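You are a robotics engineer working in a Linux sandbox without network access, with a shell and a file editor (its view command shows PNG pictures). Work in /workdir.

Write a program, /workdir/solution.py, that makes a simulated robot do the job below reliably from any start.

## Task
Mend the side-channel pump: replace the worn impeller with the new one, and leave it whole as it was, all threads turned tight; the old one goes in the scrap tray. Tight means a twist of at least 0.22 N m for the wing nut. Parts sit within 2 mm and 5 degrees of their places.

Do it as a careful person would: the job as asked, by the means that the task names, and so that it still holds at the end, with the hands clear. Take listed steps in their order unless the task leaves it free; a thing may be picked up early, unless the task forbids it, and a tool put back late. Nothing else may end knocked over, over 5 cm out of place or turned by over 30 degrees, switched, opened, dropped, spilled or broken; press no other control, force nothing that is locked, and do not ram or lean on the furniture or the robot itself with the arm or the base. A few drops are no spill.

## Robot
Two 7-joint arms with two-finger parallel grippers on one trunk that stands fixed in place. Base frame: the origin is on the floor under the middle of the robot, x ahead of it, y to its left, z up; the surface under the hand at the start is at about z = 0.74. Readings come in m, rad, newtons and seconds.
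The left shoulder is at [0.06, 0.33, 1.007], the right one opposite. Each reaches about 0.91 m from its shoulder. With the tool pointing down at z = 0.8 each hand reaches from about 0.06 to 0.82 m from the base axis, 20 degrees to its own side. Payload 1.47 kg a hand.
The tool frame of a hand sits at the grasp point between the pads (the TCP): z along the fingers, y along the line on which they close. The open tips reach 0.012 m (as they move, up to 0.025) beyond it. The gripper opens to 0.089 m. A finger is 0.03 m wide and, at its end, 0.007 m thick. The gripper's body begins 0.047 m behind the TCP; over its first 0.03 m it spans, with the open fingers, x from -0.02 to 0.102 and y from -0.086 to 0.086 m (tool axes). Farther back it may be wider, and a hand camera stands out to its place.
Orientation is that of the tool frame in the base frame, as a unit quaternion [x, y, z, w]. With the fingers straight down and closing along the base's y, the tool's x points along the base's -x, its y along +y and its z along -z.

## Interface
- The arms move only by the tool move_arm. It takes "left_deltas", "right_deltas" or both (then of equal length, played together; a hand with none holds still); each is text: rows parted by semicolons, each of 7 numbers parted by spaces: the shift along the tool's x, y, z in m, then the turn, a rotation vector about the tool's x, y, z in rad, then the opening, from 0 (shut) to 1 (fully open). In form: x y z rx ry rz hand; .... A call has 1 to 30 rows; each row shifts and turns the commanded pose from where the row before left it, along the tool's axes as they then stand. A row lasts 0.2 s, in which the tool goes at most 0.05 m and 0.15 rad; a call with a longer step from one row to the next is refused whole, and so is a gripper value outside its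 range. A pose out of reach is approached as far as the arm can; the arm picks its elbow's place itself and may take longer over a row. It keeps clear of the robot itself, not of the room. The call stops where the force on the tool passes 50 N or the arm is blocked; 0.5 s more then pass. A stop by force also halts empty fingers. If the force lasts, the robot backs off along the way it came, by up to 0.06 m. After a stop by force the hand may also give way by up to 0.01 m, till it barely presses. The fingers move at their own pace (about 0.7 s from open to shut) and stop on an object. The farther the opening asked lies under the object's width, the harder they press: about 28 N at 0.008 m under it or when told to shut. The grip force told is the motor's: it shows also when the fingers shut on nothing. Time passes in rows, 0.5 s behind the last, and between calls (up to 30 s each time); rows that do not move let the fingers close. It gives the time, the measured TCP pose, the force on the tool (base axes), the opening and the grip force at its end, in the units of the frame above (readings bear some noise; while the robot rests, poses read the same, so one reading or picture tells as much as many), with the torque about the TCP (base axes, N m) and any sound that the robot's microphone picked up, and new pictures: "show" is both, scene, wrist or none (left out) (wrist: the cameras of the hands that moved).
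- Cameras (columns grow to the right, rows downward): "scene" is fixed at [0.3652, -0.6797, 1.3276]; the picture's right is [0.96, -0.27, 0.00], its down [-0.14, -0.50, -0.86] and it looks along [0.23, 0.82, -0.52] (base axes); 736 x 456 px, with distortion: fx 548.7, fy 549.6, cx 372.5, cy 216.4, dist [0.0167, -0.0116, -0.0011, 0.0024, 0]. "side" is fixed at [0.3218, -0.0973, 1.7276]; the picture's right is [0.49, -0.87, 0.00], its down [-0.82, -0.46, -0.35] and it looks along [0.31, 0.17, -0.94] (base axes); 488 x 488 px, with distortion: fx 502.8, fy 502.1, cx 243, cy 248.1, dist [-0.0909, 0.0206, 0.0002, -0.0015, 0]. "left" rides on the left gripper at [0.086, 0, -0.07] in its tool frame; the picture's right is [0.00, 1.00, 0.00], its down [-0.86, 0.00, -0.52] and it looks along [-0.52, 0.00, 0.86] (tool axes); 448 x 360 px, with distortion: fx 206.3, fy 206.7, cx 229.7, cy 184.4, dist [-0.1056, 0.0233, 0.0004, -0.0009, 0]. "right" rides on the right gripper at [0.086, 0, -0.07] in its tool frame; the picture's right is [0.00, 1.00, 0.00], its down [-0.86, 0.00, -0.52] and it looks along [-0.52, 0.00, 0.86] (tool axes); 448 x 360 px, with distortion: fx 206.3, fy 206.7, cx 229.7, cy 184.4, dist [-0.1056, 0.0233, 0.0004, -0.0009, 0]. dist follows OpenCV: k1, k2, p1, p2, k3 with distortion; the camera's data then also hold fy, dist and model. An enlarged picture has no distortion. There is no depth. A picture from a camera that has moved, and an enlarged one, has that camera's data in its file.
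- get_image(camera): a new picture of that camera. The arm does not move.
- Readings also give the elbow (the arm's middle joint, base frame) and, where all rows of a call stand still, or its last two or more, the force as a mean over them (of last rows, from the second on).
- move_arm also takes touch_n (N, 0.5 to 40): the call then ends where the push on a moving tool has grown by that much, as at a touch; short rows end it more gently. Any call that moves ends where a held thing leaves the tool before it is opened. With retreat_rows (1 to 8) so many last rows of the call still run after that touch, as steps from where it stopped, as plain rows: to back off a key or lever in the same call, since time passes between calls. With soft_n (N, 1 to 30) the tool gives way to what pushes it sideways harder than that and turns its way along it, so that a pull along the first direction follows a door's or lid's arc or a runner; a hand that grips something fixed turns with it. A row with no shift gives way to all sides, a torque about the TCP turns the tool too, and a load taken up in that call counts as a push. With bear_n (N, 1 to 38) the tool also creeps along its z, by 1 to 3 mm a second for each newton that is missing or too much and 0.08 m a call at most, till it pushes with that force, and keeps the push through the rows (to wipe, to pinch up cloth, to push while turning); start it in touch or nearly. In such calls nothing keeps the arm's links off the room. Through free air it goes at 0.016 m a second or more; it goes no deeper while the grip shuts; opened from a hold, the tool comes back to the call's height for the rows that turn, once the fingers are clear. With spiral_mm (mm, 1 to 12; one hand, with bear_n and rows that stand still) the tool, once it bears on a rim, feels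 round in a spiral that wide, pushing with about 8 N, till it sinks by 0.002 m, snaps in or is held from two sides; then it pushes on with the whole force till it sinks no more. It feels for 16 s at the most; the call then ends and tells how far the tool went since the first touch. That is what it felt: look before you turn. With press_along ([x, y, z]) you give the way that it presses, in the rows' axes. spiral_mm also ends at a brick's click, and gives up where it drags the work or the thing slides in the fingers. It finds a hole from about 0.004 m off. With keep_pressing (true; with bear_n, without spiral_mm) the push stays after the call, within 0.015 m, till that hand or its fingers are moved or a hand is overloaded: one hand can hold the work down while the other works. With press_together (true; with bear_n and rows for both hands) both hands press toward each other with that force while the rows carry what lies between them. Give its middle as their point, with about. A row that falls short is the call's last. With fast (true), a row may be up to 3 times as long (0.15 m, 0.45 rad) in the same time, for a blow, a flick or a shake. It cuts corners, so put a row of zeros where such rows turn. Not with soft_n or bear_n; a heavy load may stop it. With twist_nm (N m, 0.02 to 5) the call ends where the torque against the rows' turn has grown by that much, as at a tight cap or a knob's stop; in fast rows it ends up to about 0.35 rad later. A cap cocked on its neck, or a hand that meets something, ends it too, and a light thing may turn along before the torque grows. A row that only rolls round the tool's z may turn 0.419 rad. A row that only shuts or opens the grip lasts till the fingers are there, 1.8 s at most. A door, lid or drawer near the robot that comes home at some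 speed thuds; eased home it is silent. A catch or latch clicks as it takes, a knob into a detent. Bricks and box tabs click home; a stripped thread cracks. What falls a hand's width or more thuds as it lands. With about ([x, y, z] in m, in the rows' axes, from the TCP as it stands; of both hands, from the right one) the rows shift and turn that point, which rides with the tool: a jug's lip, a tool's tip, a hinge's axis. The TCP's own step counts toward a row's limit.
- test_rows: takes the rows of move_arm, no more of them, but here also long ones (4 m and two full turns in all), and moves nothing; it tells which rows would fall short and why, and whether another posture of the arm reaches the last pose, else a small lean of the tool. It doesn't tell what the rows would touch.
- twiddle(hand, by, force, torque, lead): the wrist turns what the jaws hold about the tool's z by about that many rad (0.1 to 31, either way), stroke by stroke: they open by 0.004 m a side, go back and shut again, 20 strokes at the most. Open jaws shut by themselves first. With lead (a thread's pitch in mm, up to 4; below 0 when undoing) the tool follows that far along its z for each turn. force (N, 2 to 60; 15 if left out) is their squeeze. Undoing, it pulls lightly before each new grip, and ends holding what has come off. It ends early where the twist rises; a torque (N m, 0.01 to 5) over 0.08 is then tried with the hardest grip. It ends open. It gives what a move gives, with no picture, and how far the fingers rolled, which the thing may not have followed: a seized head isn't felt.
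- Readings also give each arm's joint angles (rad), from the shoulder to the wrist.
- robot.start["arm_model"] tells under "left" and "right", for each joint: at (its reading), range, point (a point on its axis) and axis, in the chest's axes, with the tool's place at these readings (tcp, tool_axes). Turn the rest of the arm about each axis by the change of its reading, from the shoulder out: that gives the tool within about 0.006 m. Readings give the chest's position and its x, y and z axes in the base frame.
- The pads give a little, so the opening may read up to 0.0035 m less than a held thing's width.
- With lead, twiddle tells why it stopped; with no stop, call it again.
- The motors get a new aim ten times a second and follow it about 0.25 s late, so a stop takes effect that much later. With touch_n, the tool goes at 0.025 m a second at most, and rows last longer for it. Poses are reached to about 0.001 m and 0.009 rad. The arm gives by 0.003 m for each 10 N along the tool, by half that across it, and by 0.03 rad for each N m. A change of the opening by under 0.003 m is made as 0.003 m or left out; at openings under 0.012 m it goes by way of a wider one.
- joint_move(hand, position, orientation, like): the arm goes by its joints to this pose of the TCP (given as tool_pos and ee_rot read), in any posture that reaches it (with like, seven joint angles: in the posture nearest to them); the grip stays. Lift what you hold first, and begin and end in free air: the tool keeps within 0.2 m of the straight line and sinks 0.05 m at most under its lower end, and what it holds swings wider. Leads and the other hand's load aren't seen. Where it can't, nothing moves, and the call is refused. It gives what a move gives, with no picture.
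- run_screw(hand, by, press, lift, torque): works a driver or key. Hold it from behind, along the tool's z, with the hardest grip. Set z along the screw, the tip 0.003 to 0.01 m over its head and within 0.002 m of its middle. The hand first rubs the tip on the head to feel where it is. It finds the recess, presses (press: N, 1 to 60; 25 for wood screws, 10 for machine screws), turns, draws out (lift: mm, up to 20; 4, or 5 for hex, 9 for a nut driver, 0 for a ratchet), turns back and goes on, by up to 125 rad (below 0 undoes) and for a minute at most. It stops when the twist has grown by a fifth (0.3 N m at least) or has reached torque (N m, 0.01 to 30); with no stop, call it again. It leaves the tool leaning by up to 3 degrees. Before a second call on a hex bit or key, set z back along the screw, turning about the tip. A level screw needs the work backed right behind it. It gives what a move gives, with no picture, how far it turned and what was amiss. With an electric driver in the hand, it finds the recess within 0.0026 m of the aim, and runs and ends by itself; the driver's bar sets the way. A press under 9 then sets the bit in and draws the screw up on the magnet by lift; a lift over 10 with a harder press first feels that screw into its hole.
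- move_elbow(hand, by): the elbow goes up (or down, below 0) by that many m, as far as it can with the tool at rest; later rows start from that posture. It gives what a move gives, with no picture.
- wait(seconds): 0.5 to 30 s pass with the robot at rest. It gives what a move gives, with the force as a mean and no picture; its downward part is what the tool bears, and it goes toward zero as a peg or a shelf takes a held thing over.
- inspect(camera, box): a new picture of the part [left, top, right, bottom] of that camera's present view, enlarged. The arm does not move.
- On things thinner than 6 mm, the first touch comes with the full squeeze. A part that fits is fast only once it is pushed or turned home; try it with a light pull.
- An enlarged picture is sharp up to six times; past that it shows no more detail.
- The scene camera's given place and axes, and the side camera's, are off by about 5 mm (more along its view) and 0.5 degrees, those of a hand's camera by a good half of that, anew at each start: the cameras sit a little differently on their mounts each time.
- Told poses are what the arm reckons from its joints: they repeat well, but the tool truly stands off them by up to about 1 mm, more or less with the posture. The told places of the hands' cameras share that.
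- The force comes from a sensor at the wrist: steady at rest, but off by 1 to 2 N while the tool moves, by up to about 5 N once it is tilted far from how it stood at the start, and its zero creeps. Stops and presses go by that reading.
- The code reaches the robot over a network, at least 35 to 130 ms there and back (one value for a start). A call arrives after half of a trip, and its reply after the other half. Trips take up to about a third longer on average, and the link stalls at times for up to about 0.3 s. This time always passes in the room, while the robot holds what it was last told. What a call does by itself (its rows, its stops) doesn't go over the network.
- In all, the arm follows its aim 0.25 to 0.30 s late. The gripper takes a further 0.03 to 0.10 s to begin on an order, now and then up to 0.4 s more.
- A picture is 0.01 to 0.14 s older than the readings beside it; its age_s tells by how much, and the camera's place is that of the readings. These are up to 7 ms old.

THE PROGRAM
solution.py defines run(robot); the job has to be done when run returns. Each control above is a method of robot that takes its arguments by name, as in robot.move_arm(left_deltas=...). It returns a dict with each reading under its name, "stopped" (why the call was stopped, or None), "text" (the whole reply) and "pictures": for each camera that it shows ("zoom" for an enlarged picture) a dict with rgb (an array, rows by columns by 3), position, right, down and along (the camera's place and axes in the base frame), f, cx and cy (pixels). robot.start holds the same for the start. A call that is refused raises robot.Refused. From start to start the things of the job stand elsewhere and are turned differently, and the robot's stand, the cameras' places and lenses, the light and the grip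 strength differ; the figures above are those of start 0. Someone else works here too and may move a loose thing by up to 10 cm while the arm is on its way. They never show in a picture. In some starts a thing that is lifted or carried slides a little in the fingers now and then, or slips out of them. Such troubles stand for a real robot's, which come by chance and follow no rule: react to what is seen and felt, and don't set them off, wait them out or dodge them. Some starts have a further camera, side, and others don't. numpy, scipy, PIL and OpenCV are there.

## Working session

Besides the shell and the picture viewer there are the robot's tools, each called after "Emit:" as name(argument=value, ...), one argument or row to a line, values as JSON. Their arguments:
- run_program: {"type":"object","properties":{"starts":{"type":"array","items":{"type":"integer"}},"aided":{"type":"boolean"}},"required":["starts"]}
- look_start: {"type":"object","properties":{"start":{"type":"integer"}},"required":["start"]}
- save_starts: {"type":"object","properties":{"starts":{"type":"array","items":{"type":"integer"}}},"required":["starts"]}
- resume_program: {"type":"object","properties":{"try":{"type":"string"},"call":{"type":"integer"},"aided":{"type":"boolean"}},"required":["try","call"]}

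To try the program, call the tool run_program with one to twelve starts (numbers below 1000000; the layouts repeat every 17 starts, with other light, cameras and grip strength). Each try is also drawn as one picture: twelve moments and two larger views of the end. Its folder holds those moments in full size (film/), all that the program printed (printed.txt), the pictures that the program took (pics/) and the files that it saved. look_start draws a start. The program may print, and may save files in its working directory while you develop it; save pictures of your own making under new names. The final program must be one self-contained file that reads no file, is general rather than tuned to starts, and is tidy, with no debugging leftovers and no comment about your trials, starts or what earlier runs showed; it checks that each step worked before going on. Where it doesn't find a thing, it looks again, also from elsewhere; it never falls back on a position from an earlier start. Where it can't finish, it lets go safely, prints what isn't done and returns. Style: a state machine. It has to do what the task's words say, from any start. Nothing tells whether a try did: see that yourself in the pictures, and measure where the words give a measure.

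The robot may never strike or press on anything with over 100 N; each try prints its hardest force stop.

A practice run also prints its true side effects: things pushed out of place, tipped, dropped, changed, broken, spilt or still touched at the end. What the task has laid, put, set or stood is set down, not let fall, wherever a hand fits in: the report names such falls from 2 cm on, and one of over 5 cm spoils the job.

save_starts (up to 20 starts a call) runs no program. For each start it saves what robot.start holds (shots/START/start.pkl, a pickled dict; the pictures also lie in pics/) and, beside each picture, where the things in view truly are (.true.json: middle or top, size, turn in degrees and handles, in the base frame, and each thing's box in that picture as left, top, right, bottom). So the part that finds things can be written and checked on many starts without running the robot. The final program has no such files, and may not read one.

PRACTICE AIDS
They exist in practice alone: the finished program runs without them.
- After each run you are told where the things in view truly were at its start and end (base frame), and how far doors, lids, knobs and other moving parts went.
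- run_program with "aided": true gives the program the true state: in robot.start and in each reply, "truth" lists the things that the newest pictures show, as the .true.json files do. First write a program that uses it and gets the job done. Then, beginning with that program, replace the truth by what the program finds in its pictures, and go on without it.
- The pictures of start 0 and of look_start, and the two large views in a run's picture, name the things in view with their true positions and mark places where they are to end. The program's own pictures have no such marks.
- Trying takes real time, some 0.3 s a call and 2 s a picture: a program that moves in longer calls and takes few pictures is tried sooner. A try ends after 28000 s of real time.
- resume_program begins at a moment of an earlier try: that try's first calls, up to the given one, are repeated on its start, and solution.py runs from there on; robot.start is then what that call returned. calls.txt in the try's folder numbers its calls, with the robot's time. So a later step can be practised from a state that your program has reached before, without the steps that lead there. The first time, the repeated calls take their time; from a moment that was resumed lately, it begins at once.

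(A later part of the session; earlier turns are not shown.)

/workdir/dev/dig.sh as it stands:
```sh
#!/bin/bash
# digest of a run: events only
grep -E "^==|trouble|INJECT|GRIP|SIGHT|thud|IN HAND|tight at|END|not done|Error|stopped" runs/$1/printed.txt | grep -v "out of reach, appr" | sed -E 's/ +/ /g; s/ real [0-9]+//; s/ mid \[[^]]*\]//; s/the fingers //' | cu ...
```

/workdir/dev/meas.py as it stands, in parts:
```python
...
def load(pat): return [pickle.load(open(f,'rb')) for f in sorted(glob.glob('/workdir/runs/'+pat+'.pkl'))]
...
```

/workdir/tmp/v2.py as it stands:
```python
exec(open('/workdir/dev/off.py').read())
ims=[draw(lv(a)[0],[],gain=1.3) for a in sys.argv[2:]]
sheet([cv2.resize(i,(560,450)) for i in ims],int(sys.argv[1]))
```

View /workdir/tmp/m.png

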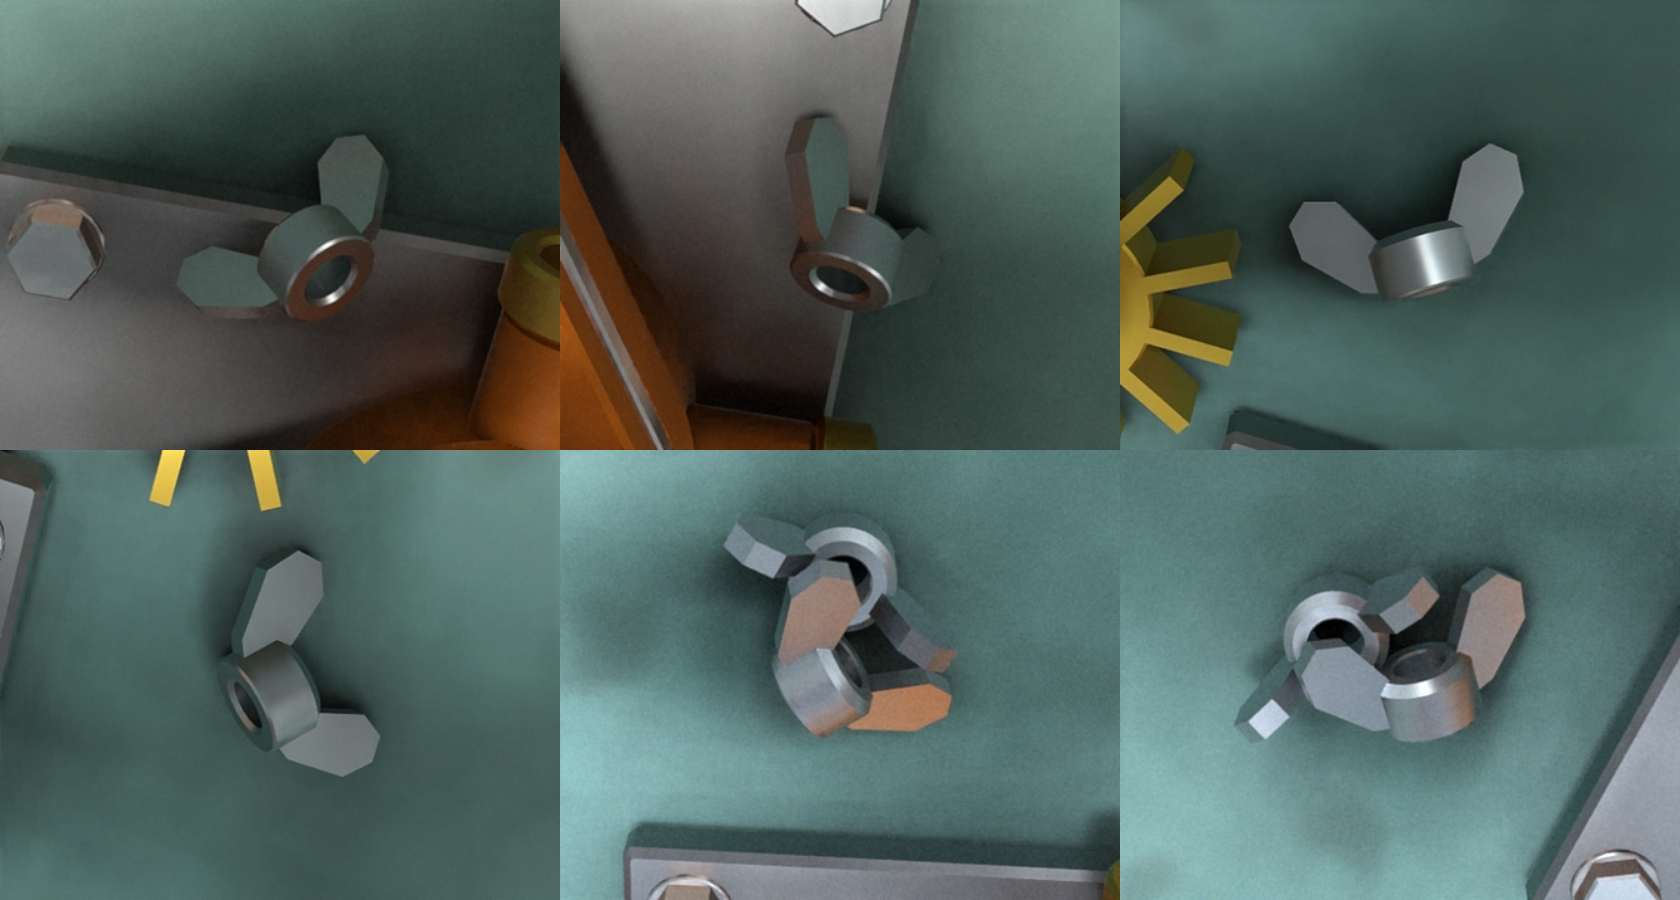

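```bash
cd /workdir && head -12 runs/019_start113/printed.txt | cut -c1-200; echo ...; dev/dig.sh 019_start113 | head -32; grep -n "INJECT" runs/019_start111/printed.txt | tail -1; awk '/== run_nuts_on call 276/,/GRIP/' runs/019_start111/printed.txt | grep -E "recog|SIGHT|match" | cut -c1-130 | head -60
```

```text
== survey call 0 t=None real 0
      * 1 joint_move right [-0.43  0.24  0.17  1.73 -0.04  1.17 -2.5 ]
      * 2 joint_move left [ 0.25  0.28  0.21  1.69 -0.06  1.19 -2.49]
    #3 5.9 l travel<hover n1 p[559.8 100.3 970.2] u35.0 l0.4 F[-0.2  0.2 -0.2] Tz0.0 w88.7 e13 j[0.2 0.3 0.2] 
   view 1 #4 left overlook<survey j[ 0.25  0.27  0.21  1.7  -0.06  1.17 -2.49]
   view 2 #5 left spots<survey j[ 0.25  0.27  0.21  1.7  -0.06  1.17 -2.49]
     recog v2 pump [670.5 100.6 740. ] y0.1 t0.0 = 0.67 (m 0.67)
   view 3 #6 left spots<survey j[ 0.25  0.27  0.21  1.7  -0.06  1.17 -2.49]
     recog v3 new impeller [619.9 237.5 740. ] y-2.5 t0.0 = 0.75 (m 0.75)
   view 4 #7 left spots<survey j[ 0.25  0.27  0.21  1.7  -0.06  1.17 -2.49]
     recog v4 scrap tray [ 690.5 -248.   740. ] y0.5 t0.0 = 0.67 (m 0.67)
    #8 9.7 l travel<hover n5 p[460.2 -50.  970.7] u34.9 l0.2 F[0.  0.1 0.1] Tz-0.02 w88.7 e23 j[0.4 0.3 0.4] 
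...
== survey call 0 t=None
 SIGHT pump True [670.6 100.5 740. ] y0.5 t0.0 low 740.0 [([0.67, 0.1, 0.808], -90.0, 0)]
== calibrate call 13 t=14.9
== undo_nuts call 28 t=27.6
== undo_nuts call 65 t=118.0
== lift_cover call 103 t=209.2
 SIGHT cover True [669.7 100.6 788.9] y0.1 t0.3 low 788.6 [([0.67, 0.1, 0.808], -90.0, 0)]
 GRIP cover left w36 pitch -0 play 20 slant 0 wind 321 lean 0 gap 10.6
== lift_plate call 115 t=229.1
 SIGHT port plate True [670.5 101.1 783.3] y0.2 t0.5 low 783.0 [([0.67, 0.1, 0.793], -90.0, 0)]
 GRIP port plate left w42 pitch -0 play 20 slant 0 wind 321 lean 0 gap 10.2
 INJECT port plate row 2
trouble: the port plate slipped out of (injected)
== lift_plate call 125 t=246.6
 SIGHT port plate True [553.3 147.8 740. ] y-30.7 t0.0 low 739.9 [([0.553, 0.147, 0.749], -121.0, 0)]
 GRIP port plate left w42 pitch -0 play 20 slant 0 wind 290 lean 0 gap 8.7
== scrap_worn call 136 t=273.1
 SIGHT worn impeller True [670.2 100.8 770.2] y0.2 t0.1 low 770.1 [([0.67, 0.1, 0.784], -90.0, 0)]
 GRIP worn impeller left w24 pitch -0 play 20 slant 0 wind 321 lean 0 gap 3.6
 INJECT worn impeller row 0
trouble: the worn impeller slipped out of (injected)
== scrap_worn call 146 t=289.9
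 SIGHT worn impeller False [([0.627, 0.057, 0.785], -73.0, 61)]
 SIGHT worn impeller False [([0.627, 0.057, 0.785], -73.0, 61)]
 SIGHT worn impeller True [637.4 63.9 778.2] y17.6 t61.2 low 750.3 [([0.627, 0.057, 0.785], -73.0, 61)]
 GRIP worn impeller left w24 pitch 24 play 20 slant 40 wind 39 lean 0 gap 13.1
 SIGHT worn impeller False [([0.51, -0.06, 0.754], -87.0, 0)]
 SIGHT worn impeller False [([0.51, -0.06, 0.754], -87.0, 0)]
 SIGHT worn impeller False [([0.51, -0.06, 0.754], -87.0, 0)]
 SIGHT worn impeller False [([0.51, -0.06, 0.754], -87.0, 0)]
 SIGHT worn impeller False [([0.51, -0.06, 0.754], -87.0, 0)]
 SIGHT worn impeller False [([0.51, -0.06, 0.754], -87.0, 0)]
404:   INJECT wing nut row 5
     match v61 NUT_SHAPE [619.2  38.8 808. ] y144.0 t0.0 = 0.15
     recog v62 wing nut [615.4  47.5 823.6] y-171.7 t146.7 = 0.48 (m 0.48)
     match v62 NUT_SHAPE [615.3  46.7 822.4] y-171.2 t146.4 = 0.46
     match v63 NUT_SHAPE [615.3  46.7 822.4] y-171.2 t146.4 = 0.15
   SIGHT wing nut False [([0.504, 0.041, 0.75], -118.0, 0), ([0.518, 0.043, 0.749], -142.0, 87)]
     recog v65 wing nut [879.9 241.4 739.4] y137.6 t52.1 = 0.58 (m 0.58)
     recog v66 wing nut [887.5 211.6 741.5] y-94.4 t55.1 = 0.00 (m 0.32)
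   SIGHT wing nut False [([0.504, 0.041, 0.75], -118.0, 0), ([0.518, 0.043, 0.749], -142.0, 87)]
     recog v67 wing nut [634.1  35.8 747. ] y48.3 t0.0 = 0.00 (m 0.18)
     recog v68 wing nut [559.1  19.3 792.8] y-80.5 t106.9 = 0.38 (m 0.38)
     recog v69 wing nut [644.3 113.5 747. ] y95.3 t0.0 = 0.00 (m 0.20)
     recog v70 wing nut [553.9  96.7 747. ] y163.9 t0.0 = 0.00 (m 0.22)
     recog v71 wing nut [613.8 158.4 818. ] y-178.4 t146.5 = 0.43 (m 0.43)
     recog v72 wing nut [602.5 151.8 747. ] y63.7 t0.0 = 0.00 (m 0.23)
     recog v73 wing nut [611.6 160.8 819.6] y-49.3 t148.6 = 0.42 (m 0.42)
   SIGHT wing nut False [([0.504, 0.041, 0.75], -118.0, 0), ([0.518, 0.043, 0.749], -142.0, 87)]
     recog v74 wing nut [543.6   8.3 790.7] y-79.3 t106.4 = 0.29 (m 0.29)
   SIGHT wing nut False [([0.504, 0.041, 0.75], -118.0, 0), ([0.518, 0.043, 0.749], -142.0, 87)]
     recog v75 wing nut [672.6  16.7 747. ] y0.4 t0.0 = 0.25 (m 0.25)
     recog v76 wing nut [519.9  33.6 744.3] y-54.4 t88.0 = 0.51 (m 0.51)
     recog v77 wing nut [653.5 113.2 747. ] y109.4 t0.0 = 0.00 (m 0.26)
     recog v78 wing nut [595.1  98.  747. ] y102.5 t0.0 = 0.00 (m 0.22)
     recog v79 wing nut [631.2 157.7 747. ] y119.0 t0.0 = 0.32 (m 0.32)
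     recog v80 wing nut [567.  183.2 747. ] y-1.3 t0.0 = 0.26 (m 0.26)
     recog v81 wing nut [523.4  35.1 750.4] y-61.9 t86.5 = 0.71 (m 0.71)
     match v81 NUT_SHAPE [523.9  34.3 748.2] y-62.5 t86.3 = 0.69
     match v82 NUT_SHAPE [523.9  34.3 748.2] y-62.5 t86.3 = 0.66
   SIGHT wing nut True [523.9  34.3 748.4] y117.5 t86.3 mid [517.7  42.6 749. ] low 740.0 [([0.504, 0.041, 0.75], -118.0, 0), ([0.
```

```bash
cd /workdir && python - <<'E'
import json,glob
for s in range(17):
    fs=sorted(glob.glob(f'shots/{s}/pics/*.true.json')) or sorted(glob.glob(f'shots/{s}/*.true.json'))
    seen={}
    for f in fs:
        j=json.load(open(f))
        L=j if isinstance(j,list) else j.get('things',j)
        for x in L: seen[x['name']]=x
    if s==0: print(json.dumps([{k:v for k,v in x.items() if k!='box'} for x in seen.values()])[:2500])
    print(s,[(n[:12],x.get('centre') or x.get('top'),x.get('yaw')) for n,x in seen.items() if any(k in n for k in ('leaf','tray','new','cover','manual','sheet','card'))])
E
grep -hE -B3 "SIGHT .* True .* t([1-9][0-9]+)" runs/019_*/printed.txt | grep -E "match|SIGHT" | awk '/match/{printf "%s ",$NF} /SIGHT/{print $2,$3}' | sort | uniq -c | sort -k2 | head -30
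```

```text
[{"name": "new impeller", "centre": [0.596, -0.044, 0.754], "size": [0.064, 0.064, 0.028], "yaw": -140.0, "tilt": 0, "foot_top_z": [0.74, 0.768]}, {"name": "port plate", "centre": [0.62, 0.15, 0.793], "size": [0.148, 0.085, 0.018], "yaw": -90.0, "tilt": 0, "foot_top_z": [0.784, 0.802]}, {"name": "pump cover", "centre": [0.62, 0.15, 0.808], "size": [0.148, 0.085, 0.038], "yaw": -90.0, "tilt": 0, "foot_top_z": [0.789, 0.827]}, {"name": "wing nut", "centre": [0.62, 0.088, 0.818], "size": [0.039, 0.017, 0.02], "yaw": -90.0, "tilt": 0, "foot_top_z": [0.808, 0.828]}, {"name": "worn impeller", "centre": [0.62, 0.15, 0.784], "size": [0.064, 0.064, 0.028], "yaw": -90.0, "tilt": 0, "foot_top_z": [0.77, 0.798]}, {"name": "scrap tray", "centre": [0.64, -0.2, 0.757], "size": [0.14, 0.12, 0.035], "yaw": -90.0, "tilt": 0, "foot_top_z": [0.74, 0.775]}]
0 [('new impeller', [0.596, -0.044, 0.754], -140.0), ('pump cover', [0.62, 0.15, 0.808], -90.0), ('scrap tray', [0.64, -0.2, 0.757], -90.0)]
1 [('new impeller', [0.611, -0.13, 0.754], 169.0), ('pump cover', [0.67, 0.05, 0.808], -90.0), ('scrap tray', [0.69, -0.3, 0.744], 90.0)]
2 [('new impeller', [0.723, 0.115, 0.754], -70.0), ('pump cover', [0.62, 0.15, 0.808], -90.0), ('scrap tray', [0.64, -0.2, 0.757], -90.0)]
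3 [('new impeller', [0.446, -0.013, 0.754], 156.0), ('pump cover', [0.62, 0.15, 0.808], -90.0), ('scrap tray', [0.64, -0.2, 0.757], -90.0)]
4 [('new impeller', [0.639, 0.12, 0.754], -59.0), ('pump cover', [0.72, 0.25, 0.808], -90.0), ('scrap tray', [0.74, -0.1, 0.757], -90.0)]
5 [('new impeller', [0.647, -0.033, 0.754], -164.0), ('pump cover', [0.62, 0.15, 0.808], -90.0), ('scrap tray', [0.64, -0.2, 0.757], -90.0)]
6 [('new impeller', [0.628, -0.02, 0.754], 73.0), ('pump cover', [0.67, 0.15, 0.808], -90.0), ('scrap tray', [0.69, -0.2, 0.757], -90.0), ('leaflet', [0.849, 0.26, 0.873], -90.0)]
7 [('new impeller', [0.675, -0.002, 0.754], 115.0), ('pump cover', [0.62, 0.15, 0.808], -90.0), ('scrap tray', [0.64, -0.2, 0.757], -90.0)]
8 [('new impeller', [0.569, -0.047, 0.754], 81.0), ('pump cover', [0.62, 0.15, 0.808], -90.0), ('scrap tray', [0.64, -0.2, 0.757], -90.0)]
9 [('new impeller', [0.691, -0.038, 0.754], 90.0), ('pump cover', [0.62, 0.1, 0.808], -90.0), ('scrap tray', [0.64, -0.25, 0.757], -90.0)]
10 [('new impeller', [0.603, -0.005, 0.754], -163.0), ('pump cover', [0.62, 0.15, 0.808], -90.0), ('scrap tray', [0.64, -0.2, 0.757], -90.0)]
11 [('new impeller', [0.619, 0.237, 0.754], -33.0), ('pump cover', [0.67, 0.1, 0.808], -90.0), ('scrap tray', [0.69, -0.25, 0.744], 90.0)]
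12 [('new impeller', [0.648, 0.023, 0.754], -74.0), ('pump cover', [0.62, 0.15, 0.808], -90.0), ('scrap tray', [0.64, -0.2, 0.757], -90.0), ('leaflet', [0.832, 0.26, 0.873], -88.0)]
13 [('new impeller', [0.504, 0.106, 0.754], 136.0), ('pump cover', [0.62, 0.25, 0.808], -90.0), ('scrap tray', [0.64, -0.1, 0.757], -90.0)]
14 [('new impeller', [0.609, 0.062, 0.754], -98.0), ('pump cover', [0.72, 0.2, 0.808], -90.0), ('scrap tray', [0.74, -0.15, 0.744], 90.0)]
15 [('new impeller', [0.71, -0.015, 0.754], -85.0), ('pump cover', [0.62, 0.15, 0.808], -90.0), ('scrap tray', [0.64, -0.2, 0.757], -90.0)]
16 [('new impeller', [0.478, 0.011, 0.754], 66.0), ('pump cover', [0.62, 0.05, 0.808], -90.0), ('scrap tray', [0.635, -0.16, 0.744], 0.0)]
      1 0.46 0.56 wing nut
      1 0.48 0.62 wing nut
      1 0.54 0.56 worn impeller
      1 0.62 0.21 worn impeller
      1 0.62 0.46 wing nut
      1 0.65 0.63 wing nut
      1 0.67 0.57 wing nut
      1 0.67 0.60 wing nut
      1 0.69 0.66 wing nut
      2 0.69 0.69 wing nut
      1 0.71 0.70 wing nut
      1 0.80 0.80 cover True
      1 0.83 0.76 cover True
```

```bash
cd /workdir && python tmp/v2.py 3 019_start111/v0{64,65,66} 019_start118/v0{18,19,24} 2>&1 | tail -3; grep -E "recog v(19|2[0-4]) " runs/019_start118/printed.txt
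```

```text
     recog v19 wing nut [ 889.6 -206.5  740. ] y140.0 t0.0 = 0.00 (m 0.26)
     recog v20 wing nut [768.8 200.9 761.1] y-170.9 t120.1 = 0.35 (m 0.35)
     recog v21 wing nut [843.3 -60.9 740. ] y133.2 t0.0 = 0.27 (m 0.27)
     recog v22 wing nut [ 841.6 -104.8  740.7] y153.8 t18.1 = 0.35 (m 0.35)
     recog v24 wing nut [834.6 -76.5 736.9] y-43.0 t22.5 = 0.00 (m 0.24)
```

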